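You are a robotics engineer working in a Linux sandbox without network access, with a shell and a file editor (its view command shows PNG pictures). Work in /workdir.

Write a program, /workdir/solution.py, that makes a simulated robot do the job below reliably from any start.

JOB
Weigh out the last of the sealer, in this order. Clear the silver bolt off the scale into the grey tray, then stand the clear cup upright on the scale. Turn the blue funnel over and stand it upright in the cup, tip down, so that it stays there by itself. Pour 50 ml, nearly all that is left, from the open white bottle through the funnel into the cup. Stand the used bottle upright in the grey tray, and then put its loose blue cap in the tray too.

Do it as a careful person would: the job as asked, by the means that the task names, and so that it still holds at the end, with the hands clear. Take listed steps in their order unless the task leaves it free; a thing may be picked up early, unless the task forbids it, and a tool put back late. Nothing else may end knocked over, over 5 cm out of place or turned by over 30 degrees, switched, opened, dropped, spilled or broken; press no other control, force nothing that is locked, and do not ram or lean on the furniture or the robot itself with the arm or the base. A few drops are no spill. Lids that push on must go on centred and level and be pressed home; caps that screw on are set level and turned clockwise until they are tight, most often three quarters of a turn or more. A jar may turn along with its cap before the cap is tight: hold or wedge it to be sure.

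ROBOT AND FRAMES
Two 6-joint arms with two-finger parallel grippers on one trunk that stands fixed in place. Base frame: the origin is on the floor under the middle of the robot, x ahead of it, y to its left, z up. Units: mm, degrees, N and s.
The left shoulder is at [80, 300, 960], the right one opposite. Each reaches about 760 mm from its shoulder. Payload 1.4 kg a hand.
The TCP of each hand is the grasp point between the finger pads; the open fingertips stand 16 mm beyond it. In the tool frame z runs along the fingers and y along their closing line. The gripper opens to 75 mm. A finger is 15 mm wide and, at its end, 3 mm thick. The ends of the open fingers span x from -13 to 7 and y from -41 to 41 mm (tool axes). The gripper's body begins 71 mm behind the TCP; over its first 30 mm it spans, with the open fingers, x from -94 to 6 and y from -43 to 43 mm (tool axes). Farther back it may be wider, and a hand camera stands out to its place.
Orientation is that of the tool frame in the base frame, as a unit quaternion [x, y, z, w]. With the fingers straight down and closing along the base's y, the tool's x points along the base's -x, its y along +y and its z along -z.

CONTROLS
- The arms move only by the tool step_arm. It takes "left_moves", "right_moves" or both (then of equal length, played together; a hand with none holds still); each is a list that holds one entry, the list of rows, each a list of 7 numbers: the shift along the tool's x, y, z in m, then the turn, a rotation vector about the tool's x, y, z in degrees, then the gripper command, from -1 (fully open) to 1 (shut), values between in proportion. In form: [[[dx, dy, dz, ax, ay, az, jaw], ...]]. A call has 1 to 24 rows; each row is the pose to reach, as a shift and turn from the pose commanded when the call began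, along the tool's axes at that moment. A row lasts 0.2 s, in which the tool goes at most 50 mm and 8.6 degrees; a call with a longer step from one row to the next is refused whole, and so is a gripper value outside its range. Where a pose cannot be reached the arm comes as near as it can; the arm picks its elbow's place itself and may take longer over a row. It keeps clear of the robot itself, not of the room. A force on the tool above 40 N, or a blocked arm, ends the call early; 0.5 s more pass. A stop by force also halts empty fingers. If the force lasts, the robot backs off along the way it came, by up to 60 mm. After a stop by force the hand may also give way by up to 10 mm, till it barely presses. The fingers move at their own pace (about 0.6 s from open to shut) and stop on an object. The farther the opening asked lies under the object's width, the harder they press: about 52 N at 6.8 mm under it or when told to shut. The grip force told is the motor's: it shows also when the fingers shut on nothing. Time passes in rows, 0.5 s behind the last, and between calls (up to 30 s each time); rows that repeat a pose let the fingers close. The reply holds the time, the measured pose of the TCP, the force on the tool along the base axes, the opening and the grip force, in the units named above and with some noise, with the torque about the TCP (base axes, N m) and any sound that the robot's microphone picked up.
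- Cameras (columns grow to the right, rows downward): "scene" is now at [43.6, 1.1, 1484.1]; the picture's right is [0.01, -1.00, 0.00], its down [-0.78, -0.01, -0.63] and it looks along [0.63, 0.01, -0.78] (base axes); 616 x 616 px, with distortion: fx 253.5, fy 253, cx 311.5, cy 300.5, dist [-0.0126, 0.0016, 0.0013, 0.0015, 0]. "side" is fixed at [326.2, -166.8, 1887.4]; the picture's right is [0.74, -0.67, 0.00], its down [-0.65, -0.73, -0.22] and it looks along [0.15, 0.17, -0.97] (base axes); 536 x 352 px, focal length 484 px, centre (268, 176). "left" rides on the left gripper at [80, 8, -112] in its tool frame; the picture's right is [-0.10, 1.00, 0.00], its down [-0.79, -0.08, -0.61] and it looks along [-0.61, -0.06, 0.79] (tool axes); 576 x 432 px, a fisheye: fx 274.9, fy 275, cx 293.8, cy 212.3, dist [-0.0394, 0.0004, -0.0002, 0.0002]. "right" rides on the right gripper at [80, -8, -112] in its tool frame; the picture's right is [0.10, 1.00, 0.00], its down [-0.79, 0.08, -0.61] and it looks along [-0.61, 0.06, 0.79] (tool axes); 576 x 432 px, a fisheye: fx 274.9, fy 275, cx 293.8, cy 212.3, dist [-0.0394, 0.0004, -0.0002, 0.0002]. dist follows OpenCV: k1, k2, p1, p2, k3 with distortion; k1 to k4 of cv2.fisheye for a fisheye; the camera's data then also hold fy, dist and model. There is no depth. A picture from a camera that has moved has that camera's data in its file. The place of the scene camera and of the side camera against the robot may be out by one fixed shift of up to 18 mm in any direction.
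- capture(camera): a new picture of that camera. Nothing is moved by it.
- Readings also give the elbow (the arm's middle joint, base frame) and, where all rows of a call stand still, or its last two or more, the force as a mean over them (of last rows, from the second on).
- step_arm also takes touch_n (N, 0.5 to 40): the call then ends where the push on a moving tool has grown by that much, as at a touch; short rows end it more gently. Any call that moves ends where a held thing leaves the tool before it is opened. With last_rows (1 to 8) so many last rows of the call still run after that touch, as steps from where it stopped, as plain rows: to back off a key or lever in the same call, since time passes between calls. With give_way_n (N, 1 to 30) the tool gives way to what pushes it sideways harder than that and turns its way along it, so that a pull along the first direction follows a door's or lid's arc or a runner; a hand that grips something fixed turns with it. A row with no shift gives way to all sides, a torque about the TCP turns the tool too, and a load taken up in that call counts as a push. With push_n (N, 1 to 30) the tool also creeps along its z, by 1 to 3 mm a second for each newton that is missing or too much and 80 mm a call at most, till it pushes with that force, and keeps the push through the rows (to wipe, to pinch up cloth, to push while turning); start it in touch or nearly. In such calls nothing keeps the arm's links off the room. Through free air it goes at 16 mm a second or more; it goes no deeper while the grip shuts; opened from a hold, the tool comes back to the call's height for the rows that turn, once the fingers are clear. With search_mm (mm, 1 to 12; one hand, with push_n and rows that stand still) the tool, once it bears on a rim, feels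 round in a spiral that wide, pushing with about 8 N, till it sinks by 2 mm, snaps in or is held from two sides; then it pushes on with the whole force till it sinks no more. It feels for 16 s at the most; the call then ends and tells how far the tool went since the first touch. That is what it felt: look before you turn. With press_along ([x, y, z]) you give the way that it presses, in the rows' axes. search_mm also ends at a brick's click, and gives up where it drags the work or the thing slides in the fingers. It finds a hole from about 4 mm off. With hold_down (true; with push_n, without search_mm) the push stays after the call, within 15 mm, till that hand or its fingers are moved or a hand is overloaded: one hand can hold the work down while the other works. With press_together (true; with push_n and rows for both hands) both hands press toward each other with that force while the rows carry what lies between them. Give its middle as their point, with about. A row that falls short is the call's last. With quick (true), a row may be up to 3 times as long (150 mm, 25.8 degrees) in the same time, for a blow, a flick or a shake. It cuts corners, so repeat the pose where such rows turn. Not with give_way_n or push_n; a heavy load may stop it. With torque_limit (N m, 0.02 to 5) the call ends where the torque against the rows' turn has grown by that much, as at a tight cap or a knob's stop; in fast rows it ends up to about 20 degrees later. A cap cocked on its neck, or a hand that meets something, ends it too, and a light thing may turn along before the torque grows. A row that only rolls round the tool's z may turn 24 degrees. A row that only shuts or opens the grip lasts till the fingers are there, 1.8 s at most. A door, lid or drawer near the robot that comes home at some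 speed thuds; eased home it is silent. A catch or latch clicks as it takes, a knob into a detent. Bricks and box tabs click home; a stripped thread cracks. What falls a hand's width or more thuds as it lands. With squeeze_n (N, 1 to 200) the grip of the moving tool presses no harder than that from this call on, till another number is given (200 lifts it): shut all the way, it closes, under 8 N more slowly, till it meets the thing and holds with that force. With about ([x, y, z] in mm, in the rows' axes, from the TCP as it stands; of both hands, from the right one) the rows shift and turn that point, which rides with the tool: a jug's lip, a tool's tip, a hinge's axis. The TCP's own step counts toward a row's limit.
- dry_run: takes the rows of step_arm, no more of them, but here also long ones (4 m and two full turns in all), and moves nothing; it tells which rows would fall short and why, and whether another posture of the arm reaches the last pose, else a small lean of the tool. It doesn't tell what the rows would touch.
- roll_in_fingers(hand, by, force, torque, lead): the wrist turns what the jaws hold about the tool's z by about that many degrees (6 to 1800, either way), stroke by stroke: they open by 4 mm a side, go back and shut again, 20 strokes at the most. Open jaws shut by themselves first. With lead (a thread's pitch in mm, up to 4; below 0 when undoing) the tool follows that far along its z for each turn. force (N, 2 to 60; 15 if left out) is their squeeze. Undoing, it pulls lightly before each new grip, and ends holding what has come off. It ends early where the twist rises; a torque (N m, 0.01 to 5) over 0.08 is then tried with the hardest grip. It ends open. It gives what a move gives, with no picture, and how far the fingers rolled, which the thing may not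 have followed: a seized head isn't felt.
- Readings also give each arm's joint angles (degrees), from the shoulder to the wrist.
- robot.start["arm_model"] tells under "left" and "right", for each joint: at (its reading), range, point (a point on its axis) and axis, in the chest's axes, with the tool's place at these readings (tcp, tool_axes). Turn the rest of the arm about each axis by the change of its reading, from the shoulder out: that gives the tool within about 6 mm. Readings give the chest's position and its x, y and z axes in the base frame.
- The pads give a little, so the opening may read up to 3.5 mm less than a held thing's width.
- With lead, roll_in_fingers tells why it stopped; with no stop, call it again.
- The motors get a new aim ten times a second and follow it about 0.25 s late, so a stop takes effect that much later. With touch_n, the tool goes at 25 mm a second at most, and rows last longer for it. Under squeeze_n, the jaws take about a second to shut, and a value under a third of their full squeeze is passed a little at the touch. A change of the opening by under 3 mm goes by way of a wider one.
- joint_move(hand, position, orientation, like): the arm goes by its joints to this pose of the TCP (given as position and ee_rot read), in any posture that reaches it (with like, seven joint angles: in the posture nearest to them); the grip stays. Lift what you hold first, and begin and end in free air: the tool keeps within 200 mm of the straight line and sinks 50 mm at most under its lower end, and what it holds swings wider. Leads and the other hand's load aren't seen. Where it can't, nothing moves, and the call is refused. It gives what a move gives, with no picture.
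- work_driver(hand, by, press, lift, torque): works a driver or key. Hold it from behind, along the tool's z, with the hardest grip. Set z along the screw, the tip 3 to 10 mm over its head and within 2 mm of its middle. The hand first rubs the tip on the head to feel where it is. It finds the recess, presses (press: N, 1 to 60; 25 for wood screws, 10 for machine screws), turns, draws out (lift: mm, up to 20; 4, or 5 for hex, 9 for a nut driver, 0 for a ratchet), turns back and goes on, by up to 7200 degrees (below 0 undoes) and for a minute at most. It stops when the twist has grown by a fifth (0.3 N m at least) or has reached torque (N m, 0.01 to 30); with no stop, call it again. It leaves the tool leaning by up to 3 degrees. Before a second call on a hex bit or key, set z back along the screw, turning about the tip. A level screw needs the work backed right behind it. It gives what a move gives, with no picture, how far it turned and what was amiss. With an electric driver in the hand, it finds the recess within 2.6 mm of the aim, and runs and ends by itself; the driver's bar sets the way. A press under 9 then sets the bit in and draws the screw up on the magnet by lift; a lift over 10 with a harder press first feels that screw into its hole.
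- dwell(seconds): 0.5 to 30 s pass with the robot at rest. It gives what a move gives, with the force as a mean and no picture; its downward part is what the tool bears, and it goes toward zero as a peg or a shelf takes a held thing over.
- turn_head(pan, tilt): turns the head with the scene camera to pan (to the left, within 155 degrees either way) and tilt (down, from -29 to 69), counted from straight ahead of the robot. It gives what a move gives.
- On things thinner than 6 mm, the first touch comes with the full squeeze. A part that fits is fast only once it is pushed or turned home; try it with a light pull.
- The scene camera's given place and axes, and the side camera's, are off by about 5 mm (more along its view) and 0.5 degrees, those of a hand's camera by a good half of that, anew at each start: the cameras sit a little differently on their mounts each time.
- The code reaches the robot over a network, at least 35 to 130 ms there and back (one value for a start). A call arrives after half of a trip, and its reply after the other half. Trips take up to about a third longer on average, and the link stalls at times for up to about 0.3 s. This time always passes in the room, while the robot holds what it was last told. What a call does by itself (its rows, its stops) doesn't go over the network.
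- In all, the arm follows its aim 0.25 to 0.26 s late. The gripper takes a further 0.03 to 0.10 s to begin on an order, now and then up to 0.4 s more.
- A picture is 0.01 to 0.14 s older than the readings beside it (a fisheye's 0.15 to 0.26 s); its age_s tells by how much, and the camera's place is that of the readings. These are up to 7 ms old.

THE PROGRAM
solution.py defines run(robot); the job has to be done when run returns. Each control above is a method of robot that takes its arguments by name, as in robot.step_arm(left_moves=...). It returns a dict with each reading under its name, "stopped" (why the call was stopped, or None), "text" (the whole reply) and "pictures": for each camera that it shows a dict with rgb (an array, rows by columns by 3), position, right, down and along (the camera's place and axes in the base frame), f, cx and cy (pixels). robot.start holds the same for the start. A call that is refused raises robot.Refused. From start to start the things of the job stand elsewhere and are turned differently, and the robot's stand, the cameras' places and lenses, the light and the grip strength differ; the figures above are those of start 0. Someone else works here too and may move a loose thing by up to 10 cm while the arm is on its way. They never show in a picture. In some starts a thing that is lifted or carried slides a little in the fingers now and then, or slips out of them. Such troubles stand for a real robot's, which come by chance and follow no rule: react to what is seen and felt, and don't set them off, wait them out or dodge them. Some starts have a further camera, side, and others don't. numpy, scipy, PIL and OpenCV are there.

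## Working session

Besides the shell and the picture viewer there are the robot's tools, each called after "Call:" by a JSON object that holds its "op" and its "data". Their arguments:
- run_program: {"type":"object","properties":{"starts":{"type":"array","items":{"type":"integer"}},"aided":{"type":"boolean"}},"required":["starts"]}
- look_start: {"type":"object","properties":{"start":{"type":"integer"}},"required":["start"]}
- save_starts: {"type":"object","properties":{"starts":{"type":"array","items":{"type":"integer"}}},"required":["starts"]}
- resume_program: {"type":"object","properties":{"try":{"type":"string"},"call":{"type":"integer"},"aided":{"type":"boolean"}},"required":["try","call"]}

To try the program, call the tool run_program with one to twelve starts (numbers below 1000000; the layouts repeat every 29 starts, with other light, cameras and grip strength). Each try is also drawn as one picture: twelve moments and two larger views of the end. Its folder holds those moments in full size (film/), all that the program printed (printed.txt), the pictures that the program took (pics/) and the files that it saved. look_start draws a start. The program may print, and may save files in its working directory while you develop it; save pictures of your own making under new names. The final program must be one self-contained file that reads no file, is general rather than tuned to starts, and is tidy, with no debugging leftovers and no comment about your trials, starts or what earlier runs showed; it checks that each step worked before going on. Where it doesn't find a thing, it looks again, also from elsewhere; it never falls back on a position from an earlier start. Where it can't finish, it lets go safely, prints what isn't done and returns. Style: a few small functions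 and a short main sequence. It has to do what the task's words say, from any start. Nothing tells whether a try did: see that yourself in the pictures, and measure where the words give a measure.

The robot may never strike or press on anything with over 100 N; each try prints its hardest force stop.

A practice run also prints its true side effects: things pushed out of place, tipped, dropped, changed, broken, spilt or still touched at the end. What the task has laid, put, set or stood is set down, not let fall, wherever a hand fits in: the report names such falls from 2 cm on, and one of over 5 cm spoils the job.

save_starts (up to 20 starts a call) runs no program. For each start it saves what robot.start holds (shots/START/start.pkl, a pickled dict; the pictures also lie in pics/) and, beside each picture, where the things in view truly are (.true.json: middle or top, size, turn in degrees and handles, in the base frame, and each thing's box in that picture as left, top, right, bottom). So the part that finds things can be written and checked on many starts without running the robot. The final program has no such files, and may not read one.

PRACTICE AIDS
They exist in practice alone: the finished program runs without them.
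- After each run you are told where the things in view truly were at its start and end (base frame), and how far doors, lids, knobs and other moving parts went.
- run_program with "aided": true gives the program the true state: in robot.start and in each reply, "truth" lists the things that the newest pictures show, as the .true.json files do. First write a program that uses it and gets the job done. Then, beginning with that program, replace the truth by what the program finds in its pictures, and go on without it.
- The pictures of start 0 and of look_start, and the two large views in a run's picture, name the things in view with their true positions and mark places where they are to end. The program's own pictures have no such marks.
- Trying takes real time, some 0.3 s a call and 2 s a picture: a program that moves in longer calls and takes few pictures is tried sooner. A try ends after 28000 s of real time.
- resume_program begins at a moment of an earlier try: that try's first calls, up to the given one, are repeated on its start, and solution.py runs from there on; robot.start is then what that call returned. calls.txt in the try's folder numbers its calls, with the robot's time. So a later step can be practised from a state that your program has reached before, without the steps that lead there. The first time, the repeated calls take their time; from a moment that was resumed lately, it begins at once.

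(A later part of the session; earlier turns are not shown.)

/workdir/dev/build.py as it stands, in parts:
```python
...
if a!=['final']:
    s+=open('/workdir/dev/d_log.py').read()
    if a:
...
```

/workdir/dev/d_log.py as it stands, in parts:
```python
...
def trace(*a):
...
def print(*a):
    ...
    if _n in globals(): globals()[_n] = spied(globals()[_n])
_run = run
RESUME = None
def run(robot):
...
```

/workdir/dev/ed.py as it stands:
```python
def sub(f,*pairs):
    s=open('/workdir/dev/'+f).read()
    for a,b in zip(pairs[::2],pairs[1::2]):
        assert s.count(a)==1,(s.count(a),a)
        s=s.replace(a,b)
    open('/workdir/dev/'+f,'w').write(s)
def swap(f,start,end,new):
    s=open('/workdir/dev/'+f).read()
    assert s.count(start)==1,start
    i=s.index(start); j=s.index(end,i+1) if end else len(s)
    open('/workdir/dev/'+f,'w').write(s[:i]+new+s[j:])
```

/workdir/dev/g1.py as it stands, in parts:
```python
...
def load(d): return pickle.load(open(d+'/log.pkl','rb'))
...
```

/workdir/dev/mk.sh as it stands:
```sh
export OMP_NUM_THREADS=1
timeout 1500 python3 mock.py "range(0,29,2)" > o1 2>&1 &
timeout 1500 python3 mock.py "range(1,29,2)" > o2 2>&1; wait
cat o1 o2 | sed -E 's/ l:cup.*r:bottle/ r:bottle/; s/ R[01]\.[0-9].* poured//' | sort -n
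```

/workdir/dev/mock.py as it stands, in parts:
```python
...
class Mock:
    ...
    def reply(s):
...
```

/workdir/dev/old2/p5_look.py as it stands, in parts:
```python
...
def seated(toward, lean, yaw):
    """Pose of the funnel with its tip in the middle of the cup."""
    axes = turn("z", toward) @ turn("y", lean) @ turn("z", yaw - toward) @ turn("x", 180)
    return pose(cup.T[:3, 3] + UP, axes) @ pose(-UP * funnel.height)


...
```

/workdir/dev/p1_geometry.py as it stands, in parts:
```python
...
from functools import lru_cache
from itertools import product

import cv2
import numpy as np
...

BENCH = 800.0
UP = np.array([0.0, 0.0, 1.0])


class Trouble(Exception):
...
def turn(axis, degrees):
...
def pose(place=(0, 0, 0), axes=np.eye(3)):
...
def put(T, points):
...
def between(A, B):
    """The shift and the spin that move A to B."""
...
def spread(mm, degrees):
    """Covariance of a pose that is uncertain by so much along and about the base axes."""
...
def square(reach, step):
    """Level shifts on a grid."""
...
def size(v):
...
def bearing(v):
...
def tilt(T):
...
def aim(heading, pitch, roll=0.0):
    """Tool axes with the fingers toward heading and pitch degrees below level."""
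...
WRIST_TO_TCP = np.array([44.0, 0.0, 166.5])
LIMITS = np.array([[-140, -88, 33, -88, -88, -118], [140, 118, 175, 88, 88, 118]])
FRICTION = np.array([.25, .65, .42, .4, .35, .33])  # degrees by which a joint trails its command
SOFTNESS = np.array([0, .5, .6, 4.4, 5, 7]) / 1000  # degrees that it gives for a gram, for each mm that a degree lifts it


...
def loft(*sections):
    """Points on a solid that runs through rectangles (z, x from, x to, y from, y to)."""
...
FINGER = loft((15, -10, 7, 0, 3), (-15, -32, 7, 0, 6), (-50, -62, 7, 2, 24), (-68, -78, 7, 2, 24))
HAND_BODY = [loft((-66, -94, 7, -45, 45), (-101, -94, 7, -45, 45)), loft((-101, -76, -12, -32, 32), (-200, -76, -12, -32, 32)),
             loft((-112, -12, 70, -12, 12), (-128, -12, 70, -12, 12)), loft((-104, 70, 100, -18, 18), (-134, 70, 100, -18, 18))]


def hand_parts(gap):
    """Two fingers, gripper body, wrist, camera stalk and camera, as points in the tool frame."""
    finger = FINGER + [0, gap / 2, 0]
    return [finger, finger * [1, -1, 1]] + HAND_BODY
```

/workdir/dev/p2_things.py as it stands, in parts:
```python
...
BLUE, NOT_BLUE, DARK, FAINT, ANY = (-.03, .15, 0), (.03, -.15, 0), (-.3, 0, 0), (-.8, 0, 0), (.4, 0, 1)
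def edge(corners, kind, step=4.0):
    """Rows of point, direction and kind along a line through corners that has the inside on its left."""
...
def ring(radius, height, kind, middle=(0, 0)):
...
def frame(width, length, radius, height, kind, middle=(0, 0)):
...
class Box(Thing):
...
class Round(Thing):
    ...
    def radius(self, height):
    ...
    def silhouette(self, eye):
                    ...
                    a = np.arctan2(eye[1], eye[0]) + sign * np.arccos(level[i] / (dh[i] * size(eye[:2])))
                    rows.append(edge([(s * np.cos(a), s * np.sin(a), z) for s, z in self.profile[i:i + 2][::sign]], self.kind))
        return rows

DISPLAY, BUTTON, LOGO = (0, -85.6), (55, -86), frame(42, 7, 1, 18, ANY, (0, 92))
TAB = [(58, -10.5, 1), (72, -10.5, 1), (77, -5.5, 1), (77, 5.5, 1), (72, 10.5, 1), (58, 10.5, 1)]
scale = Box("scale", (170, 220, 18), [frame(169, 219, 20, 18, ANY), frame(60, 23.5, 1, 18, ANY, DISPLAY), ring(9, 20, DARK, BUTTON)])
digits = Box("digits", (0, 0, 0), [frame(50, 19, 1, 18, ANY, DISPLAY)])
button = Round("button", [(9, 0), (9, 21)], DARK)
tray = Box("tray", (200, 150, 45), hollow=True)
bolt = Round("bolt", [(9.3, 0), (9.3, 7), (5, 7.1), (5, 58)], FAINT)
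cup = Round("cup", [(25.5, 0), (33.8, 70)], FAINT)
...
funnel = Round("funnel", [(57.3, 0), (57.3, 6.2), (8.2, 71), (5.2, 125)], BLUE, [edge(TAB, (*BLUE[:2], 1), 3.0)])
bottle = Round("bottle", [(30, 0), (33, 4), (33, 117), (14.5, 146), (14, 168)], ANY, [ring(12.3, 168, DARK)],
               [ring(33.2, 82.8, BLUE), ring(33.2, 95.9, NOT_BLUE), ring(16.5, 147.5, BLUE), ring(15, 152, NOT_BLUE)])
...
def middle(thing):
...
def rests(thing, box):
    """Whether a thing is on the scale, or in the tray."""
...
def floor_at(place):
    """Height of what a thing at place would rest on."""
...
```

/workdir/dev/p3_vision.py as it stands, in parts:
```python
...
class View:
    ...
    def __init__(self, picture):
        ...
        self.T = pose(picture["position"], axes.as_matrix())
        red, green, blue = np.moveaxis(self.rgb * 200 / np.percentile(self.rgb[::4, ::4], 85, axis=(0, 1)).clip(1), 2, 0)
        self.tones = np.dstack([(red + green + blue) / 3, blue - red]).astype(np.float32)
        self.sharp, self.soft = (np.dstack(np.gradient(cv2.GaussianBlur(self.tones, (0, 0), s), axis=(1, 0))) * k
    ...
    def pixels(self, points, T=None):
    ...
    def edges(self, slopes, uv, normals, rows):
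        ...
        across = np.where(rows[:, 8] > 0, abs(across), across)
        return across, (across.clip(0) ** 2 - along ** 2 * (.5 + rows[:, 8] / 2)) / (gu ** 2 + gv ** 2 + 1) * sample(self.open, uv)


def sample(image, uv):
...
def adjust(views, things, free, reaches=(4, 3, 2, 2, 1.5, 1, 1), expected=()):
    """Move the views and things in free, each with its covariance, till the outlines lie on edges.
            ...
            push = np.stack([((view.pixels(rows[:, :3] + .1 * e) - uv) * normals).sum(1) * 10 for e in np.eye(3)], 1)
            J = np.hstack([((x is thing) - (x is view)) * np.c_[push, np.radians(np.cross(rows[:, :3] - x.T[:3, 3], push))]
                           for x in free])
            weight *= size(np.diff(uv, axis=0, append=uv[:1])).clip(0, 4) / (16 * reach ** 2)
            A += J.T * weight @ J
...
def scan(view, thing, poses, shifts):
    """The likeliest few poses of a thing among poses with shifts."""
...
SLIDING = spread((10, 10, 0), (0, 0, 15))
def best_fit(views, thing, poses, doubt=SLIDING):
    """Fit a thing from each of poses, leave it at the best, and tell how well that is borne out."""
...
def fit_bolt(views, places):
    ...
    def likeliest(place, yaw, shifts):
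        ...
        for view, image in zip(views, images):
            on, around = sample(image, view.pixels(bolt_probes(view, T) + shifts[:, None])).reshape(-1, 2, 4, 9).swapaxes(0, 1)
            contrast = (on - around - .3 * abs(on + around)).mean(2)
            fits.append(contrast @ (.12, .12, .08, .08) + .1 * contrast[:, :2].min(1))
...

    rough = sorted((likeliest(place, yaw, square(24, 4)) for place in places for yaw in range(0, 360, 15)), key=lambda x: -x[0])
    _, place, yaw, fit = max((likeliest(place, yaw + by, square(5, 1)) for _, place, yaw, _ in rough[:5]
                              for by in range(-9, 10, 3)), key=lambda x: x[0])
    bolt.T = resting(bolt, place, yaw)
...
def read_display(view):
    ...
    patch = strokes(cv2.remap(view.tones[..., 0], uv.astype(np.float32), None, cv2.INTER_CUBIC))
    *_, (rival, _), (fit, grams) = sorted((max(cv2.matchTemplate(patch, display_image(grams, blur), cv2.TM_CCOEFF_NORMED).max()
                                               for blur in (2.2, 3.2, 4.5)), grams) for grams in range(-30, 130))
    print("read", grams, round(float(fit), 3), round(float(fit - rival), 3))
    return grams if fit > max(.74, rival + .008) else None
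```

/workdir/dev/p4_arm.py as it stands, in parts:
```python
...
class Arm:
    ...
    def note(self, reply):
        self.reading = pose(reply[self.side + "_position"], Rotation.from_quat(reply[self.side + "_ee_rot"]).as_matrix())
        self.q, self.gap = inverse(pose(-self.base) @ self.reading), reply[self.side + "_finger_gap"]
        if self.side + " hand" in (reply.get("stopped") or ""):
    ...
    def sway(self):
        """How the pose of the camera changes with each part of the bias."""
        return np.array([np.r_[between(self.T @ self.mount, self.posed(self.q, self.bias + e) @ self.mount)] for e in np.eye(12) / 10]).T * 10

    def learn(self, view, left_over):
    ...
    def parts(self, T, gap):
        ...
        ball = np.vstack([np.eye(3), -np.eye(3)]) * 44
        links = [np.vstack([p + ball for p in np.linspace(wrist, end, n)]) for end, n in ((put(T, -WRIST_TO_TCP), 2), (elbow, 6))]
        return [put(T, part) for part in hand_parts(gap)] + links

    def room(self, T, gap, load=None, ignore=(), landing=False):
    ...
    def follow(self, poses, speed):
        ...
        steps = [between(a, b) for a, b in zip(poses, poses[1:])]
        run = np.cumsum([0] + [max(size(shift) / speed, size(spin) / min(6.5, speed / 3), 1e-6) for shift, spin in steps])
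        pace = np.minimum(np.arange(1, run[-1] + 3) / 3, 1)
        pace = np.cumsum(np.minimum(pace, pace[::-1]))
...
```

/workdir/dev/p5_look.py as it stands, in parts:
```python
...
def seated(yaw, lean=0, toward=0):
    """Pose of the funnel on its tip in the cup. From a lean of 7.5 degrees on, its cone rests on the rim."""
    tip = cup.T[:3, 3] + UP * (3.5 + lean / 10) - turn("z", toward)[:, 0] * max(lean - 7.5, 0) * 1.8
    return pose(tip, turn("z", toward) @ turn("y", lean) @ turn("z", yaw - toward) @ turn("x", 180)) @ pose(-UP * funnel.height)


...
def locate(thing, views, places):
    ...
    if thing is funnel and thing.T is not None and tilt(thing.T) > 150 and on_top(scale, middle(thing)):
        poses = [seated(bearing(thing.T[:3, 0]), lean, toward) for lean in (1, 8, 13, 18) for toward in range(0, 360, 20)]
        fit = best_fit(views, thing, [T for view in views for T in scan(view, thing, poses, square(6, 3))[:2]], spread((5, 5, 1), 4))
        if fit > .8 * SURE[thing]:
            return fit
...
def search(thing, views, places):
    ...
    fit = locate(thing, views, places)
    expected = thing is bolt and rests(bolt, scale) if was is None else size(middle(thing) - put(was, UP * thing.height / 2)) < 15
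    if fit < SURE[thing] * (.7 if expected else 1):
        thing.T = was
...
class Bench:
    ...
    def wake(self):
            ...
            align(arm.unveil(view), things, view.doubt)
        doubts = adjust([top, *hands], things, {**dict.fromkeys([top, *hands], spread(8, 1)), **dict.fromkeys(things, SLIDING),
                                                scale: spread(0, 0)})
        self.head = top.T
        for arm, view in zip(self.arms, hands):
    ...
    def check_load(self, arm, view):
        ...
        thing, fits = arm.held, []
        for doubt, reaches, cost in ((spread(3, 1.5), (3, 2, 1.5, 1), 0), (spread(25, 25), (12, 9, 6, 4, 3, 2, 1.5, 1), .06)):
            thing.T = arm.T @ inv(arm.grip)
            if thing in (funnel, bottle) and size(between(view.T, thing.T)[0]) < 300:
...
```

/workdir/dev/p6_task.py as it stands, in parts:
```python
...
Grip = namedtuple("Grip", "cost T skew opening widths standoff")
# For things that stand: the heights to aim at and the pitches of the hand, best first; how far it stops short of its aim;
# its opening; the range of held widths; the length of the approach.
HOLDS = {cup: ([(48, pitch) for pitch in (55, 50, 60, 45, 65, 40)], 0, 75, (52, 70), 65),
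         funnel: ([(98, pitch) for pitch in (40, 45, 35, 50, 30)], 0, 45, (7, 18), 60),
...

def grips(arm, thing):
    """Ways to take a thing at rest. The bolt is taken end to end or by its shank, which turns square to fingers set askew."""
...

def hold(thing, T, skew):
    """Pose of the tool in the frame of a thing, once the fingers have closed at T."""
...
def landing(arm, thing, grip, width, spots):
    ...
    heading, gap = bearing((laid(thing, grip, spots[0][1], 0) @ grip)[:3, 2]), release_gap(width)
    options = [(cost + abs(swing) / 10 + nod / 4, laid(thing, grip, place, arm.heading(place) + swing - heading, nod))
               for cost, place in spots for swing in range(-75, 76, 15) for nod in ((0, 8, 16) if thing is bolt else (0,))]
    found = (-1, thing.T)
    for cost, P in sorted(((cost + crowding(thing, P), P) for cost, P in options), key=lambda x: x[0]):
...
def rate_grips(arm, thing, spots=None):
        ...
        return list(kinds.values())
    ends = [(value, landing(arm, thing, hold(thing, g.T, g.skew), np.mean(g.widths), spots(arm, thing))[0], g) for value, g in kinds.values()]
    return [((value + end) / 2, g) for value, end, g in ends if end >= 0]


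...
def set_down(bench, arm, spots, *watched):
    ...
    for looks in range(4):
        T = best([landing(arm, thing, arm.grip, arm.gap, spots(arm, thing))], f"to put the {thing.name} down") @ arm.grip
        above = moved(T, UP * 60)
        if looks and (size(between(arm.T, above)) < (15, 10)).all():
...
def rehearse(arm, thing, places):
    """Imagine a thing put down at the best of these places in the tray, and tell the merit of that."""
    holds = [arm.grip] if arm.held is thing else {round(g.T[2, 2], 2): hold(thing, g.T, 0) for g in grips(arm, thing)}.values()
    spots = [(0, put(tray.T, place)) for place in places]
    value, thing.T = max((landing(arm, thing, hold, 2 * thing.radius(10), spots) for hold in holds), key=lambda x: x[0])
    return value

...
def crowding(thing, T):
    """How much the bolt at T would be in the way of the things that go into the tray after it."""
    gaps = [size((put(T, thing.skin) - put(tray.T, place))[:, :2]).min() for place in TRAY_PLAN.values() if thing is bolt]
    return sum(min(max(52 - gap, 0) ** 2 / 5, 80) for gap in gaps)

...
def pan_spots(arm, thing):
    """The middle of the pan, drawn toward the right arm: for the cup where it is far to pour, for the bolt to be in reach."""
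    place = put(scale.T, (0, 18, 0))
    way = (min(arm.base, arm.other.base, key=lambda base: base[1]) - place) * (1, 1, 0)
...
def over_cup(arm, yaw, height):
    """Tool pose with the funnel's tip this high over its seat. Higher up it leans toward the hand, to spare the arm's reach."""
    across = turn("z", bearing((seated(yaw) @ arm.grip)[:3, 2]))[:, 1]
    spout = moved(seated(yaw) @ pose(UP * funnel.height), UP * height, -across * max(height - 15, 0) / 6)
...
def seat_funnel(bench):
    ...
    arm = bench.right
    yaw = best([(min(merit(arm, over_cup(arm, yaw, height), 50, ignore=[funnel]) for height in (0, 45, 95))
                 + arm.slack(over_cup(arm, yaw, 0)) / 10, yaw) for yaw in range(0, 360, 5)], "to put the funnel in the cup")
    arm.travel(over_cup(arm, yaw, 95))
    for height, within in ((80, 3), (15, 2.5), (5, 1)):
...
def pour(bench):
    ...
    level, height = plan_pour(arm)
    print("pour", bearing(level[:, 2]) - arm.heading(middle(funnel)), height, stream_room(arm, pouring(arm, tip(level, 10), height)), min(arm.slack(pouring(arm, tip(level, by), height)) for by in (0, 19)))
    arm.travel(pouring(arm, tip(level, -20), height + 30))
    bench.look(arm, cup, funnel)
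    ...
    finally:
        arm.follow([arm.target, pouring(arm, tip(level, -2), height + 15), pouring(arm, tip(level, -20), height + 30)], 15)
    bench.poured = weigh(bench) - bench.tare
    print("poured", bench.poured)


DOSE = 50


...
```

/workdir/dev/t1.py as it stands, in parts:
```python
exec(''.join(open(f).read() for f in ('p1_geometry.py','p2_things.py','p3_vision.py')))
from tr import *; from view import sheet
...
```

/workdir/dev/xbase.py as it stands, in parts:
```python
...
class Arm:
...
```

```bash
cd /workdir/dev && cat mock.py && cat g5.py && python3 - <<'E'
from ed import *
sub('p1_geometry.py',
'''BENCH = 800.0
''','''DOSE = 50  # ml; the sealer is water based, so the scale gains a gram for each
BENCH = 800.0  # height of its top
''',
'''FRICTION = np.array([.25, .65, .42, .4, .35, .33])  # degrees by which a joint trails its command
SOFTNESS = np.array([0, .5, .6, 4.4, 5, 7]) / 1000  # degrees that it gives for a gram, for each mm that a degree lifts it
''','''# Degrees by which each joint trails its command; degrees that it gives for a gram, per mm that a degree lifts the load.
FRICTION = np.array([.25, .65, .42, .4, .35, .33])
SOFTNESS = np.array([0, .5, .6, 4.4, 5, 7]) / 1000
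''')
swap('p1_geometry.py','HAND_BODY = ','\n\ndef hand_parts','''HAND_BODY = [loft((-66, -94, 7, -45, 45), (-101, -94, 7, -45, 45)),
             loft((-101, -76, -12, -32, 32), (-200, -76, -12, -32, 32)),
             loft((-112, -12, 70, -12, 12), (-128, -12, 70, -12, 12)),
             loft((-104, 70, 100, -18, 18), (-134, 70, 100, -18, 18))]
''')
sub('p2_things.py',
'''                    rows.append(edge([(s * np.cos(a), s * np.sin(a), z) for s, z in self.profile[i:i + 2][::sign]], self.kind))
''','''                    ends = [(s * np.cos(a), s * np.sin(a), z) for s, z in self.profile[i:i + 2][::sign]]
                    rows.append(edge(ends, self.kind))
''',
'''scale = Box("scale", (170, 220, 18), [frame(169, 219, 20, 18, ANY), frame(60, 23.5, 1, 18, ANY, DISPLAY), ring(9, 20, DARK, BUTTON)])
''','''scale = Box("scale", (170, 220, 18),
            [frame(169, 219, 20, 18, ANY), frame(60, 23.5, 1, 18, ANY, DISPLAY), ring(9, 20, DARK, BUTTON)])
''')
sub('p3_vision.py',
'''        red, green, blue = np.moveaxis(self.rgb * 200 / np.percentile(self.rgb[::4, ::4], 85, axis=(0, 1)).clip(1), 2, 0)
''','''        white = np.percentile(self.rgb[::4, ::4], 85, axis=(0, 1)).clip(1)
        red, green, blue = np.moveaxis(self.rgb * 200 / white, 2, 0)
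''',
'''        return across, (across.clip(0) ** 2 - along ** 2 * (.5 + rows[:, 8] / 2)) / (gu ** 2 + gv ** 2 + 1) * sample(self.open, uv)
''','''        fit = (across.clip(0) ** 2 - along ** 2 * (.5 + rows[:, 8] / 2)) / (gu ** 2 + gv ** 2 + 1)
        return across, fit * sample(self.open, uv)
''',
'''            J = np.hstack([((x is thing) - (x is view)) * np.c_[push, np.radians(np.cross(rows[:, :3] - x.T[:3, 3], push))]
                           for x in free])
''','''            J = np.hstack([np.c_[push, np.radians(np.cross(rows[:, :3] - x.T[:3, 3], push))]
                           * ((x is thing) - (x is view)) for x in free])
''',
'''            on, around = sample(image, view.pixels(bolt_probes(view, T) + shifts[:, None])).reshape(-1, 2, 4, 9).swapaxes(0, 1)
''','''            uv = view.pixels(bolt_probes(view, T) + shifts[:, None])
            on, around = sample(image, uv).reshape(-1, 2, 4, 9).swapaxes(0, 1)
''',
'''    rough = sorted((likeliest(place, yaw, square(24, 4)) for place in places for yaw in range(0, 360, 15)), key=lambda x: -x[0])
''','''    rough = sorted((likeliest(place, yaw, square(24, 4)) for place in places for yaw in range(0, 360, 15)),
                   key=lambda x: -x[0])
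''',
'''    *_, (rival, _), (fit, grams) = sorted((max(cv2.matchTemplate(patch, display_image(grams, blur), cv2.TM_CCOEFF_NORMED).max()
                                               for blur in (2.2, 3.2, 4.5)), grams) for grams in range(-30, 130))
    print("read", grams, round(float(fit), 3), round(float(fit - rival), 3))
''','''    fits = [(max(cv2.matchTemplate(patch, display_image(grams, blur), cv2.TM_CCOEFF_NORMED).max()
                 for blur in (2.2, 3.2, 4.5)), grams) for grams in range(-30, 130)]
    (rival, _), (fit, grams) = sorted(fits)[-2:]
''')
sub('p4_arm.py',
'''        self.reading = pose(reply[self.side + "_position"], Rotation.from_quat(reply[self.side + "_ee_rot"]).as_matrix())
''','''        """Take the arm's readings from a reply."""
        axes = Rotation.from_quat(reply[self.side + "_ee_rot"]).as_matrix()
        self.reading = pose(reply[self.side + "_position"], axes)
''',
'''        return np.array([np.r_[between(self.T @ self.mount, self.posed(self.q, self.bias + e) @ self.mount)] for e in np.eye(12) / 10]).T * 10
''','''        swayed = [self.posed(self.q, self.bias + e) @ self.mount for e in np.eye(12) / 10]
        return np.array([np.r_[between(self.T @ self.mount, T)] for T in swayed]).T * 10
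''',
'''        links = [np.vstack([p + ball for p in np.linspace(wrist, end, n)]) for end, n in ((put(T, -WRIST_TO_TCP), 2), (elbow, 6))]
''','''        links = [np.vstack([p + ball for p in np.linspace(wrist, end, n)])
                 for end, n in ((put(T, -WRIST_TO_TCP), 2), (elbow, 6))]
''',
'''        run = np.cumsum([0] + [max(size(shift) / speed, size(spin) / min(6.5, speed / 3), 1e-6) for shift, spin in steps])
''','''        rate = min(6.5, speed / 3)
        run = np.cumsum([0] + [max(size(shift) / speed, size(spin) / rate, 1e-6) for shift, spin in steps])
''')
sub('p5_look.py',
'''    return pose(tip, turn("z", toward) @ turn("y", lean) @ turn("z", yaw - toward) @ turn("x", 180)) @ pose(-UP * funnel.height)
''','''    axes = turn("z", toward) @ turn("y", lean) @ turn("z", yaw - toward) @ turn("x", 180)
    return pose(seat, axes) @ pose(-UP * funnel.height)
''',
'''    tip = cup.T[:3, 3]''','''    seat = cup.T[:3, 3]''',
'''        poses = [seated(bearing(thing.T[:3, 0]), lean, toward) for lean in (1, 8, 13, 18) for toward in range(0, 360, 20)]
        fit = best_fit(views, thing, [T for view in views for T in scan(view, thing, poses, square(6, 3))[:2]], spread((5, 5, 1), 4))
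''','''        poses = [seated(bearing(thing.T[:3, 0]), *lean) for lean in product((1, 8, 13, 18), range(0, 360, 20))]
        found = [T for view in views for T in scan(view, thing, poses, square(6, 3))[:2]]
        fit = best_fit(views, thing, found, spread((5, 5, 1), 4))
''',
'''    expected = thing is bolt and rests(bolt, scale) if was is None else size(middle(thing) - put(was, UP * thing.height / 2)) < 15
''','''    if was is None:
        expected = thing is bolt and rests(bolt, scale)
    else:
        expected = size(middle(thing) - put(was, UP * thing.height / 2)) < 15
''',
'''        doubts = adjust([top, *hands], things, {**dict.fromkeys([top, *hands], spread(8, 1)), **dict.fromkeys(things, SLIDING),
                                                scale: spread(0, 0)})
''','''        free = {**dict.fromkeys([top, *hands], spread(8, 1)), **dict.fromkeys(things, SLIDING), scale: spread(0, 0)}
        doubts = adjust([top, *hands], things, free)
''',
'''        for doubt, reaches, cost in ((spread(3, 1.5), (3, 2, 1.5, 1), 0), (spread(25, 25), (12, 9, 6, 4, 3, 2, 1.5, 1), .06)):
''','''        firm, slid = (spread(3, 1.5), (3, 2, 1.5, 1), 0), (spread(25, 25), (12, 9, 6, 4, 3, 2, 1.5, 1), .06)
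        for doubt, reaches, cost in (firm, slid):
''')
sub('p6_task.py',
'''# For things that stand: the heights to aim at and the pitches of the hand, best first; how far it stops short of its aim;
# its opening; the range of held widths; the length of the approach.
''','''# For things that stand: the heights to aim at and the pitches of the hand, best first; how far it stops short of its
# aim; its opening; the range of held widths; the length of the approach.
''',
'''               for cost, place in spots for swing in range(-75, 76, 15) for nod in ((0, 8, 16) if thing is bolt else (0,))]
''','''               for (cost, place), swing, nod in product(spots, range(-75, 76, 15), (0, 8, 16) if thing is bolt else [0])]
''',
'''    ends = [(value, landing(arm, thing, hold(thing, g.T, g.skew), np.mean(g.widths), spots(arm, thing))[0], g) for value, g in kinds.values()]
''','''    ends = [(value, landing(arm, thing, hold(thing, g.T, g.skew), np.mean(g.widths), spots(arm, thing))[0], g)
            for value, g in kinds.values()]
''',
'''        T = best([landing(arm, thing, arm.grip, arm.gap, spots(arm, thing))], f"to put the {thing.name} down") @ arm.grip
''','''        option = landing(arm, thing, arm.grip, arm.gap, spots(arm, thing))
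        T = best([option], f"to put the {thing.name} down") @ arm.grip
''',
'''    holds = [arm.grip] if arm.held is thing else {round(g.T[2, 2], 2): hold(thing, g.T, 0) for g in grips(arm, thing)}.values()
    spots = [(0, put(tray.T, place)) for place in places]
    value, thing.T = max((landing(arm, thing, hold, 2 * thing.radius(10), spots) for hold in holds), key=lambda x: x[0])
''','''    holds, spots = [arm.grip], [(0, put(tray.T, place)) for place in places]
    if arm.held is not thing:
        holds = {round(g.T[2, 2], 2): hold(thing, g.T, 0) for g in grips(arm, thing)}.values()
    value, thing.T = max((landing(arm, thing, grip, 2 * thing.radius(10), spots) for grip in holds), key=lambda x: x[0])
''',
'''    gaps = [size((put(T, thing.skin) - put(tray.T, place))[:, :2]).min() for place in TRAY_PLAN.values() if thing is bolt]
''','''    places = TRAY_PLAN.values() if thing is bolt else ()
    gaps = [size((put(T, thing.skin) - put(tray.T, place))[:, :2]).min() for place in places]
''',
'''    """The middle of the pan, drawn toward the right arm: for the cup where it is far to pour, for the bolt to be in reach."""
''','''    """The middle of the pan, drawn toward the right arm so that it can pour into the cup, or reach the bolt."""
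''',
'''    """Tool pose with the funnel's tip this high over its seat. Higher up it leans toward the hand, to spare the arm's reach."""
''','''    """Tool pose with the funnel's tip this high over its seat. Higher up it leans toward the hand, to spare reach."""
''',
'''    yaw = best([(min(merit(arm, over_cup(arm, yaw, height), 50, ignore=[funnel]) for height in (0, 45, 95))
                 + arm.slack(over_cup(arm, yaw, 0)) / 10, yaw) for yaw in range(0, 360, 5)], "to put the funnel in the cup")
''','''    options = [(min(merit(arm, over_cup(arm, yaw, height), 50, ignore=[funnel]) for height in (0, 45, 95))
                + arm.slack(over_cup(arm, yaw, 0)) / 10, yaw) for yaw in range(0, 360, 5)]
    yaw = best(options, "to put the funnel in the cup")
''',
'''        arm.follow([arm.target, pouring(arm, tip(level, -2), height + 15), pouring(arm, tip(level, -20), height + 30)], 15)
''','''        arm.follow([arm.target] + [pouring(arm, tip(level, by), height + lift) for by, lift in ((-2, 15), (-20, 30))], 15)
''',
'''    print("poured", bench.poured)


DOSE = 50
''','''    print(f"The scale has gained {bench.poured} g of sealer.")
''')
swap('p6_task.py','    print("pour", bearing','    arm.travel(pouring','')
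swap('p6_task.py','def grips(arm','def hold(','''def bolt_grips(place):
    """Ways to take the bolt: end to end, or by its shank, which turns square to fingers that are set askew."""
    over, found = pose(place, turn("z", bearing(bolt.T[:3, 2]))), []
    pitches, skews = range(42, 80, 6), range(-30, 31, 15)
    for side, pitch in product((90, -90), pitches):
        T = over @ pose((0, -5 * np.sign(side), 0), aim(side, pitch))
        found.append(Grip(abs(pitch - 60) / 5 + 12, T, 0, 75, (50, 62), 45))
    for (side, at), pitch, skew in product(((0, -5), (0, -12), (180, 2), (180, 12)), pitches, skews):
        T = over @ pose((at, 0, 0), aim(side + skew, pitch))
        found.append(Grip(abs(pitch - 60) / 5 + abs(skew) + abs(at) / 3, T, skew, 36 + abs(skew) / 4, (5, 21), 45))
    return found


def grips(arm, thing):
    """Ways to take a thing at rest."""
    foot = np.array([*middle(thing)[:2], floor_at(middle(thing))])
    if thing is bolt:
        return bolt_grips(foot + UP * 15)
    (holds, short, *rest), found = HOLDS[thing], []
    for (rank, (height, pitch)), swing in product(enumerate(holds), range(-60, 61, 15)):
        T = pose(foot + UP * height, aim(arm.heading(foot) + swing, pitch))
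        found.append(Grip(2 * rank + abs(swing) / 10, backed(T, short), 0, *rest))
    return found


''')
E
awk 'length>120 {print FILENAME":"FNR": "$0}' p[0-9]_*.py; grep -n "lambda x" p[0-9]_*.py
```

```text
import glob,sys,time
exec(compile(''.join(open(f).read() for f in sorted(glob.glob('p[0-9]_*.py'))),'sol','exec'))
from tr import *
np.set_printoptions(precision=0,suppress=True,linewidth=200)
NAMES={scale:'kitchen scale',tray:'scrap tray',funnel:'funnel',bottle:'laminate sealer bottle',cap:'lid',cup:'mixing cup',bolt:'bolt'}
def tpose(t):
    T=pose([*t["centre"][:2], t["foot_top_z"][0]], turn("z", t["yaw"])) @ pose([-10.5 * (t["name"] == "funnel"), 0, 0])
    return T@pose((-29,0,8.5),turn('y',90)) if t['name']=='bolt' else T
class Mock:
    class Refused(Exception): pass
    def __init__(s,n):
        s.start=start(n); s.n=n; s.T={c:pose(s.start[c+'_position'],Rotation.from_quat(s.start[c+'_ee_rot']).as_matrix()) for c in ('left','right')}; s.gap={'left':75,'right':75}; s.calls=0; s.rows=0; s.minslack=99
    def reply(s):
        r={'stopped':None,'text':''}
        for c,T in s.T.items(): r.update({c+'_position':T[:3,3].copy(),c+'_ee_rot':Rotation.from_matrix(T[:3,:3]).as_quat(),c+'_finger_gap':s.gap[c]})
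        return r
    def step_arm(s,left_moves=None,right_moves=None,**k):
        c='left' if left_moves else 'right'; rows=np.array((left_moves or right_moves)[0]); T0=P=s.T[c]; s.calls+=1; s.rows+=len(rows)
        for r in rows:
            T=T0@moved(np.eye(4),r[:3]*1000,r[3:6]); d,a=between(P,T); assert size(d)<50 and size(a)<8.6,(d,a); P=T
            arm=getattr(B[0],c); sl=arm.slack(T)
            if sl<-1: print('   slack',c,sl,T[:3,3])
            if arm.held is bottle and hasattr(s,'tilts'): s.tilts.append(tilt(T@inv(arm.grip)))
        s.T[c]=T; s.gap[c]=(1-r[6])*37.5 if r[6]<1 else s.gap[c]
        return s.reply()
    def dwell(s,seconds): return s.reply()
    def turn_head(s,**k): return s.reply()
B=[None]
def wake(self):
    B[0]=self
    for arm in self.arms: arm.follow([arm.T, moved(arm.T, UP * 45, (0, -4, 0)), pose((*arm.T[:2, 3], 1060), aim(0, 65)), self.rest_pose(arm)], 35)
    tt=truth(self.robot.n)
    for t in THINGS: t.T,t.lost=tpose(tt[NAMES[t]]),False
    for box, offset in KEEP_OUT.items(): box.T = pose(scale.T[:3, 3] + offset)
Bench.wake=wake; Bench.look=lambda s,a,*w:None; search=lambda t,*a:not setattr(t,'lost',False); Bench.survey=lambda s:(s.park(),setattr(funnel,'lost',False)); Bench.overview=lambda s:None; Arm.view=lambda s:None
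def look_(s,arm,*w):
    if s.right.held is not bottle: return
    v=View(arm.robot.start['pictures'][arm.side]); v.T=arm.T@arm.mount; v.side=arm.side; return arm.unveil(v)
Bench.look=look_
def read_display(v):
    digits.T=scale.T; e=v.T[:3,3]-put(scale.T,(*DISPLAY,18)); o=(in_sight(v,digits)[1],size(e),np.degrees(np.arcsin(e[2]/size(e))))
    g=int(42+np.interp(tilt(bottle.T),[94.5,98,101,104,107,116],[0,25,38,47,52,59])); g=B[0].robot.g=max(g,getattr(B[0].robot,'g',0)); ok=o[0]==1 and o[1]<480
    s=v.side[0].upper()+'%.1f/%.0f/%.0f'%o
    if (g>=92 or not ok and v.side=='left') and s not in OUT: OUT.append(s)
    return g if ok else None
oc=Arm.close_on
def close_on(s,thing,widths,squeeze):
    s.robot.gap[s.side]=np.mean(widths); oc(s,thing,widths,squeeze); OUT.append(f'{s.side[0]}:{thing.name} p{tilt(s.T)-90:.0f} w{s.gap:.0f} r{s.room(s.T,s.gap,ignore=[thing],landing=True):.0f} s{s.slack(s.T):.0f}')
Arm.close_on=close_on
def why(arm,T,gap,ign,load=None):
    parts=arm.parts(T,gap); names='f1 f2 body wrist stalk cam link fore load'.split(); button.T = scale.T @ pose((*BUTTON, 0))
    if load: parts.append(put(load.T,load.skin))
    o=[(t.distance(p).min()+20*(t is scale and k%8<2),t.name,names[k]) for t in {*known(),*KEEP_OUT,button}-set(ign) for k,p in enumerate(parts)]
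    return ','.join('%.0f %s-%s'%x for x in sorted(o)[:4] if x[0]<15)
oo=Arm.open
def open_(s,o):
    t=s.held; oo(s,o)
    if t: OUT.append(f'-> r{s.room(s.T,s.gap,ignore=[t],landing=True):.0f} s{s.slack(s.T):.0f}'+(str(put(inv(tray.T),middle(t))[:2]) +why(s,s.T,s.gap,[t],t) if on_top(tray,middle(t)) else '')+';')
Arm.open=open_
if __name__=='__main__':
  import builtins
  for n in eval(sys.argv[1]):
    OUT=[]; print=lambda *a:OUT.append(' '.join(str(round(x)) if isinstance(x,float) else str(x) for x in a)) if a[0]!='==' else None
    m=Mock(n); t0=time.time()
    try: run(m)
    except Trouble as e: OUT.append('TROUBLE '+str(e))
    builtins.print(n,' '.join(OUT),m.calls,m.rows,'%.0fs'%(time.time()-t0),flush=True)
from g1 import *
class Replay:
    class Refused(Exception): pass
    def __init__(s,L):
        s.L=L[:9]; s.i=0
        for _,_,r in s.L:
            for p in (r.get('pictures') or {}).values():
                if p['rgb'].ndim<3: p['rgb']=cv2.imdecode(p['rgb'],1)
        s.start=L[0][2]
    def __getattr__(s,n):
        def f(**k):
            s.i+=1; assert s.L[s.i][0]==n; return s.L[s.i][2]
        return f
_bf=best_fit; G={}
def best_fit(views,thing,poses,*a):
    if len(views)<3: return _bf(views,thing,poses,*a)
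    r=[(_bf(views,thing,[T],*a),thing.T) for T in poses]; f,thing.T=max(r,key=lambda x:x[0])
    G[thing]=(f,max([0]+[x for x,T in r if size((T-thing.T)[:3,3])>20])); return f
for d in sorted(glob.glob(sys.argv[2]))[int(sys.argv[1])::2]:
    L=load(d); tt={t['name']:t for x in L[:9] for t in x[2].get('truth') or []}
    for t in THINGS: t.T,t.lost=None,True
    t0=time.time(); b=Bench(Replay(L)); b.wake(); off=middle(scale)-tt[NAMES[scale]]['centre']
    print(d[8:],*['%s %.2f/%.2f e%.0f'%(t.name[:3],*G.get(t,(0,0)),size(middle(t)-tt[NAMES[t]]['centre']-off)) if t.T is not None else t.name+' NONE' for t in (bottle,tray,cap,cup,bolt)],'%.0fs'%(time.time()-t0),flush=True)
p6_task.py:81:                for (cost, place), swing, nod in product(spots, range(-75, 76, 15), (0, 8, 16) if thing is bolt else [0])]
p6_task.py:384:         arm.follow([arm.target] + [pouring(arm, tip(level, by), height + lift) for by, lift in ((-2, 15), (-20, 30))], 15)
p3_vision.py:151:    return [T for _, T in sorted(found, key=lambda x: -x[0])[:5]]
p3_vision.py:164:    fit, thing.T = max(tried, key=lambda x: x[0])
p3_vision.py:225:                   key=lambda x: -x[0])
p3_vision.py:227:                              for by in range(-9, 10, 3)), key=lambda x: x[0])
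p4_arm.py:169:        tight, way = max(ways, key=lambda x: x[0])
p5_look.py:183:        thing.T = max(fits, key=lambda x: x[0])[1]
p6_task.py:23:    value, option = max(options, key=lambda x: x[0], default=(-1, None))
p6_task.py:83:    for cost, P in sorted(((cost + crowding(thing, P), P) for cost, P in options), key=lambda x: x[0]):
p6_task.py:90:            found = max(found, (value - cost, P), key=lambda x: x[0])
p6_task.py:97:                      for g in grips(arm, thing)), key=lambda x: x[0])
p6_task.py:166:    value, thing.T = max((landing(arm, thing, grip, 2 * thing.radius(10), spots) for grip in holds), key=lambda x: x[0])
```

```bash
cd /workdir/dev && python3 - <<'E'
from ed import *
import re,glob
sub('p6_task.py',
'''               for (cost, place), swing, nod in product(spots, range(-75, 76, 15), (0, 8, 16) if thing is bolt else [0])]
''','''               for (cost, place), swing, nod in product(spots, range(-75, 76, 15), nods)]
''',
'''    options = [(cost + abs(swing) / 10 + nod / 4''','''    nods = (0, 8, 16) if thing is bolt else (0,)
    options = [(cost + abs(swing) / 10 + nod / 4''',
'''        arm.follow([arm.target] + [pouring(arm, tip(level, by), height + lift) for by, lift in ((-2, 15), (-20, 30))], 15)
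''','''        way_back = [pouring(arm, tip(level, by), height + lift) for by, lift in ((-2, 15), (-20, 30))]
        arm.follow([arm.target, *way_back], 15)
''')
sub('p1_geometry.py','from itertools import product\n','from itertools import product\nfrom operator import itemgetter\n',
'UP = np.array([0.0, 0.0, 1.0])\n','UP = np.array([0.0, 0.0, 1.0])\nSCORE = itemgetter(0)  # options are kept as tuples that begin with their score\n')
for f in glob.glob('p[0-9]_*.py'):
    s=open(f).read(); s=s.replace('key=lambda x: x[0]','key=SCORE').replace('key=lambda x: -x[0]','key=SCORE, reverse=True'); open(f,'w').write(s)
sub('d_log.py','''_run = run
''','''_read_display = read_display
def read_display(view):
    g = _read_display(view); trace('read', g, 'tilt %.1f' % tilt(bottle.T)); return g
_run = run
''')
E
awk 'length>120 {print FILENAME":"FNR": "$0}' p[0-9]_*.py; cat pr.py; cp o1 o1.old; cp o2 o2.old; time bash mk.sh
```

```text
# pour curves: true tilt -> reading
import sys,glob,re,pickle,numpy as np
for r in sys.argv[1:]:
  r,_,st=r.partition('.')
  for d in sorted(glob.glob(f'/workdir/runs/{int(r):03d}_start{st or "*"}')):
    T=open(d+'/trace.txt').read(); 
    if '] pour ' not in T: continue
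    T=T[T.index('] pour '):]; T=T[:T.index('poured')] if 'poured' in T else T
    out=[];t=None; res={}
    for l in T.splitlines():
        m=re.search(r'true laminate.*tilt (\d+)',l)
        if m: t=int(m[1])
        m=re.search(r'read (\d+) ([\d.]+) ([\d.]+)',l)
        if m and float(m[2])>.74 and float(m[3])>.008: res[t]=int(m[1])-42
    print(d[-11:],T.splitlines()[0][7:].replace('.0',' ')[:4],T.splitlines()[0][-3:],' '.join(f'{k}:{v}' for k,v in res.items() if v))
0 r:bolt p54 w13 r16 s16 -> r10 s29[ 1. 13.]; r:bottle p17 w64 r29 s22 L1.0/395/38 The scale has gained 51 g of sealer. -> r17 s53[53. 26.]10 tray-load; r:cap p58 w32 r20 s66 -> r10 s25[-36. -14.]10 tray-f1; 154 699 29s
1 r:bolt p54 w56 r17 s29 -> r12 s36[ 27. -28.]13 tray-f2; r:bottle p17 w64 r27 s21 L1.0/394/38 The scale has gained 51 g of sealer. -> r17 s47[53. 26.]11 tray-load; r:cap p66 w32 r20 s66 -> r11 s27[-37. -15.]11 tray-f1,13 bolt-f2; 147 673 43s
2 r:bolt p42 w13 r11 s13 -> r7 s37[ 2. -1.]7 tray-f2,9 tray-body; r:bottle p17 w64 r29 s21 L1.0/395/38 The scale has gained 51 g of sealer. -> r17 s55[-51.  26.]12 tray-load; r:cap p58 w32 r20 s66 -> r5 s20[ 39. -28.]5 tray-f2,10 bolt-f1,11 tray-f1; 153 697 21s
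3 r:bolt p54 w13 r17 s44 -> r10 s69[-1. 13.]10 tray-f1,13 tray-body; r:bottle p22 w64 r52 s20 L1.0/396/38 The scale has gained 51 g of sealer. -> r44 s46[52. 26.]12 tray-load; r:cap p66 w32 r21 s54 -> r8 s47[-54.   2.]8 tray-f2; 148 698 49s
4 r:bolt p42 w13 r16 s19 -> r15 s61[ 2. 12.]; r:bottle p17 w64 r27 s23 L1.0/365/42 The scale has gained 51 g of sealer. -> r15 s33[-52.  26.]11 tray-load,15 tray-cam; r:cap p66 w32 r20 s66 -> r10 s57[51. -3.]10 tray-f2; 149 702 32s
5 r:bolt p48 w13 r16 s26 -> r11 s60[ 1. 14.]; r:bottle p17 w64 r29 s20 L1.0/365/42 The scale has gained 50 g of sealer. -> r16 s40[53. 26.]11 tray-load; r:cap p50 w32 r20 s54 -> r9 s53[-49.  -0.]9 tray-f1,12 tray-body,14 bolt-f2; 150 698 37s
6 r:bolt p48 w13 r16 s35 -> r5 s54[  1. -13.]5 tray-f1,7 tray-body,10 tray-f2; r:bottle p17 w64 r30 s17 L1.0/365/42 The scale has gained 50 g of sealer. -> r25 s46[ 53. -26.]11 tray-load,14 bolt-load; r:cap p58 w32 r20 s63 -> r7 s47[-37. -29.]7 tray-f2,9 bolt-f2,11 tray-f1,12 bottle-f2; 149 691 37s
7 l:bolt p60 w13 r16 s40 -> r13 s44; r:bolt p42 w13 r17 s18 -> r4 s49[-1. -1.]8 tray-f2,8 tray-body,12 tray-f1,12 clamp-f2; r:bottle p17 w64 r28 s41 L1.0/365/42 The scale has gained 50 g of sealer. -> r23 s47[-53.  26.]11 tray-load,13 bolt-load; r:cap p58 w32 r20 s69 -> r10 s21[49. 15.]10 bolt-f2,11 tray-f1; 177 798 27s
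8 r:bolt p42 w13 r10 s20 -> r11 s30[-1. -1.]11 tray-f1,13 tray-body; r:bottle p22 w64 r51 s20 L1.0/365/42 The scale has gained 50 g of sealer. -> r7 s63[52. 25.]7 tray-cam,11 tray-load; r:cap p66 w32 r20 s66 -> r12 s51[-55.  -0.]12 tray-f1; 149 690 32s
9 l:bolt p54 w13 r17 s14 -> r13 s53; r:bolt p54 w56 r17 s18 -> r6 s45[-28.  27.]6 tray-f2,13 tray-f1; r:bottle p17 w64 r29 s25 L1.0/365/42 The scale has gained 50 g of sealer. -> r16 s50[-53. -26.]11 tray-load,14 bolt-load; r:cap p66 w32 r20 s57 -> r11 s37[37. 28.]11 bolt-f2; 178 808 33s
10 r:bolt p42 w13 r18 s25 -> r6 s30[-25.  27.]6 tray-f2,11 tray-cam; r:bottle p22 w64 r51 s27 L1.0/365/42 The scale has gained 50 g of sealer. -> r6 s63[-53. -25.]6 tray-cam,10 tray-load,13 bolt-load; r:cap p66 w32 r20 s66 -> r11 s47[54.  3.]11 tray-f1; 149 689 34s
11 r:bolt p42 w13 r13 s37 -> r4 s44[-1. 27.]4 tray-f1,9 tray-f2,14 tray-load,15 clamp-body; r:bottle p17 w64 r29 s25 L1.0/396/38 The scale has gained 50 g of sealer. -> r25 s46[-53.  26.]11 tray-load; r:cap p66 w32 r20 s66 -> r9 s30[51. 28.]9 tray-f1; 150 693 27s
12 r:bolt p42 w13 r18 s29 -> r9 s31[  1. -27.]9 tray-f1; r:bottle p17 w64 r29 s25 L1.0/395/38 The scale has gained 51 g of sealer. -> r12 s58[-51.  26.]12 tray-load,12 tray-cam,15 bolt-load; r:cap p58 w32 r20 s66 -> r8 s23[ 54. -15.]8 tray-f2; 153 696 23s
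13 r:bolt p48 w56 r16 s18 -> r6 s47[24. 27.]6 tray-f1; r:bottle p17 w64 r29 s18 L1.0/365/42 The scale has gained 50 g of sealer. -> r17 s48[ 51. -26.]11 tray-load; r:cap p58 w32 r20 s69 -> r10 s47[-54.   3.]10 tray-f2; 154 699 24s
14 r:bolt p54 w13 r17 s24 -> r11 s42[ -1. -14.]; r:bottle p17 w64 r29 s18 L1.0/364/42 The scale has gained 50 g of sealer. -> r14 s47[-53. -26.]11 tray-load,14 tray-cam; r:cap p66 w32 r20 s66 -> r11 s26[36. 27.]11 tray-f1; 150 687 21s
15 r:bolt p54 w13 r17 s45 -> r10 s64[  1. -13.]10 tray-f2,13 tray-body; r:bottle p17 w64 r29 s21 L1.0/365/42 The scale has gained 50 g of sealer. -> r20 s42[ 52. -26.]11 tray-load; r:cap p74 w32 r19 s57 -> r4 s32[-64. -29.]4 tray-f2,12 tray-f1,14 bottle-body; 150 705 29s
16 l:bolt p66 w13 r12 s45 -> r13 s31; r:bolt p42 w13 r17 s18 -> r16 s68[ 1. 13.]; r:bottle p17 w64 r29 s29 L1.0/365/42 The scale has gained 51 g of sealer. -> r21 s42[53. 26.]11 tray-load; r:cap p74 w32 r20 s44 -> r13 s42[-36. -28.]13 bolt-f2; 178 793 21s
17 r:bolt p42 w13 r8 s19 -> r3 s22[15. 27.]14 tray-load; r:bottle p17 w64 r29 s22 L1.0/365/42 The scale has gained 50 g of sealer. -> r13 s51[-38.  27.]11 tray-load,13 tray-cam; r:cap p58 w32 r20 s68 -> r5 s20[ 54. -28.]5 tray-f2,13 tray-f1; 153 695 17s
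18 l:bolt p48 w13 r17 s21 -> r13 s47; r:bolt p42 w56 r16 s14 -> r6 s28[26. 29.]6 tray-f2,6 tray-f1,15 tray-body; r:bottle p17 w64 r29 s24 L1.0/365/42 The scale has gained 50 g of sealer. -> r20 s54[-52.  27.]11 tray-load; r:cap p66 w32 r20 s43 -> r9 s30[ 40. -11.]9 tray-f1,10 bolt-f2; 177 791 20s
19 l:bolt p48 w13 r17 s15 -> r13 s56; r:bolt p42 w13 r15 s9 -> r9 s23[-26.  27.]9 tray-cam,14 tray-f2; r:bottle p22 w64 r51 s21 L1.0/364/42 The scale has gained 50 g of sealer. -> r7 s60[-53. -25.]7 tray-cam,10 tray-load; r:cap p66 w32 r20 s66 -> r12 s44[54.  2.]12 tray-f1; 172 777 22s
20 r:bolt p54 w13 r17 s46 -> r12 s63[ -2. -14.]; r:bottle p17 w64 r27 s18 L1.0/396/38 The scale has gained 50 g of sealer. -> r15 s40[-53. -26.]11 tray-load,15 tray-cam; r:cap p66 w32 r21 s54 -> r11 s46[36. 14.]11 bolt-f2,12 tray-f1; 147 678 22s
21 l:bolt p48 w56 r16 s14 -> r12 s63; r:bolt p54 w13 r17 s18 -> r11 s49[-2. 13.]11 tray-f2,13 tray-body; r:bottle p17 w64 r29 s19 L1.0/365/42 The scale has gained 50 g of sealer. -> r25 s45[-53.  26.]11 tray-load; r:cap p58 w32 r20 s69 -> r8 s43[37. 16.]8 bolt-f2,12 tray-f1,12 bottle-f2,13 bottle-body; 178 808 20s
22 r:bolt p42 w13 r5 s18 -> r9 s33[-15. -26.]9 tray-cam; r:bottle p17 w64 r29 s23 L1.0/365/42 The scale has gained 50 g of sealer. -> r18 s52[ 51. -26.]11 tray-load; r:cap p58 w32 r20 s63 -> r8 s46[-41.  29.]8 tray-f2,10 tray-f1; 149 691 17s
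23 r:bolt p54 w56 r16 s16 -> r12 s47[ 28. -27.]13 tray-f2; r:bottle p17 w64 r30 s15 L1.0/396/38 The scale has gained 50 g of sealer. -> r14 s40[53. 26.]11 tray-load,14 tray-cam; r:cap p66 w32 r21 s54 -> r8 s38[-36. -13.]8 bolt-f2,14 tray-f1; 146 677 39s
24 r:bolt p54 w13 r17 s15 -> r11 s30[-14.  12.]12 tray-f1,12 tray-body; r:bottle p17 w64 r27 s20 L1.0/365/42 The scale has gained 51 g of sealer. -> r19 s34[39. 25.]13 tray-load; r:cap p58 w32 r20 s53 -> r8 s69[-55.  -2.]8 tray-f2,9 tray-f1; 150 699 41s
25 r:bolt p42 w13 r17 s12 -> r15 s50[ -0. -11.]; r:bottle p17 w64 r30 s16 L1.0/396/38 The scale has gained 50 g of sealer. -> r26 s39[ 52. -25.]11 tray-load; r:cap p58 w32 r20 s55 -> r13 s38[-51.   2.]13 tray-f2; 149 692 49s
26 l:bolt p48 w13 r16 s14 -> r14 s58; r:bolt p42 w13 r15 s8 -> r2 s54[53. 40.]2 tray-f2,10 tray-load; r:bottle p22 w64 r51 s23 L1.0/365/42 The scale has gained 50 g of sealer. -> r20 s63[-13.  27.]11 bolt-load,12 tray-load,14 clamp-load; r:cap p50 w32 r20 s54 -> r-0 s66[ 42. -11.]-0 tray-f2,1 tray-f1,8 bottle-body,12 tray-body; 174 797 38s
27 r:bolt p54 w13 r17 s48 -> r7 s60[-13.  40.]7 tray-cam,8 tray-f2,13 tray-body; r:bottle p22 w64 r51 s22 L1.0/396/38 The scale has gained 51 g of sealer. -> r23 s52[-39. -25.]13 tray-load; r:cap p58 w32 r21 s45 -> r7 s67[55. -1.]7 tray-f2,10 tray-f1; 148 688 51s
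28 l:bolt p48 w13 r16 s22 -> r14 s56; r:bolt p54 w13 r16 s16 -> r15 s31[-15.  14.]; r:bottle p17 w64 r29 s18 L1.0/365/42 The scale has gained 50 g of sealer. -> r13 s47[-53. -26.]11 tray-load,13 tray-cam; r:cap p58 w32 r20 s63 -> r6 s45[36. 14.]6 tray-f1,9 bolt-f2; 173 789 41s
real	7m47.972s
user	14m19.088s
sys	0m8.252s
```

```bash
cd /workdir/dev && python3 build.py final && cd .. && python3 -c "import solution" && wc -l solution.py && grep -n "print(\|open(\|truth\|pickle" solution.py | grep -v "\.open(\|def open(" ; cp solution.py dev/final_a.py
```

```text
1418 solution.py
1362:    print(f"The scale has gained {bench.poured} g of sealer.")
1386:            print("Trouble:", trouble)
1418:        print("Not done:", words)
```

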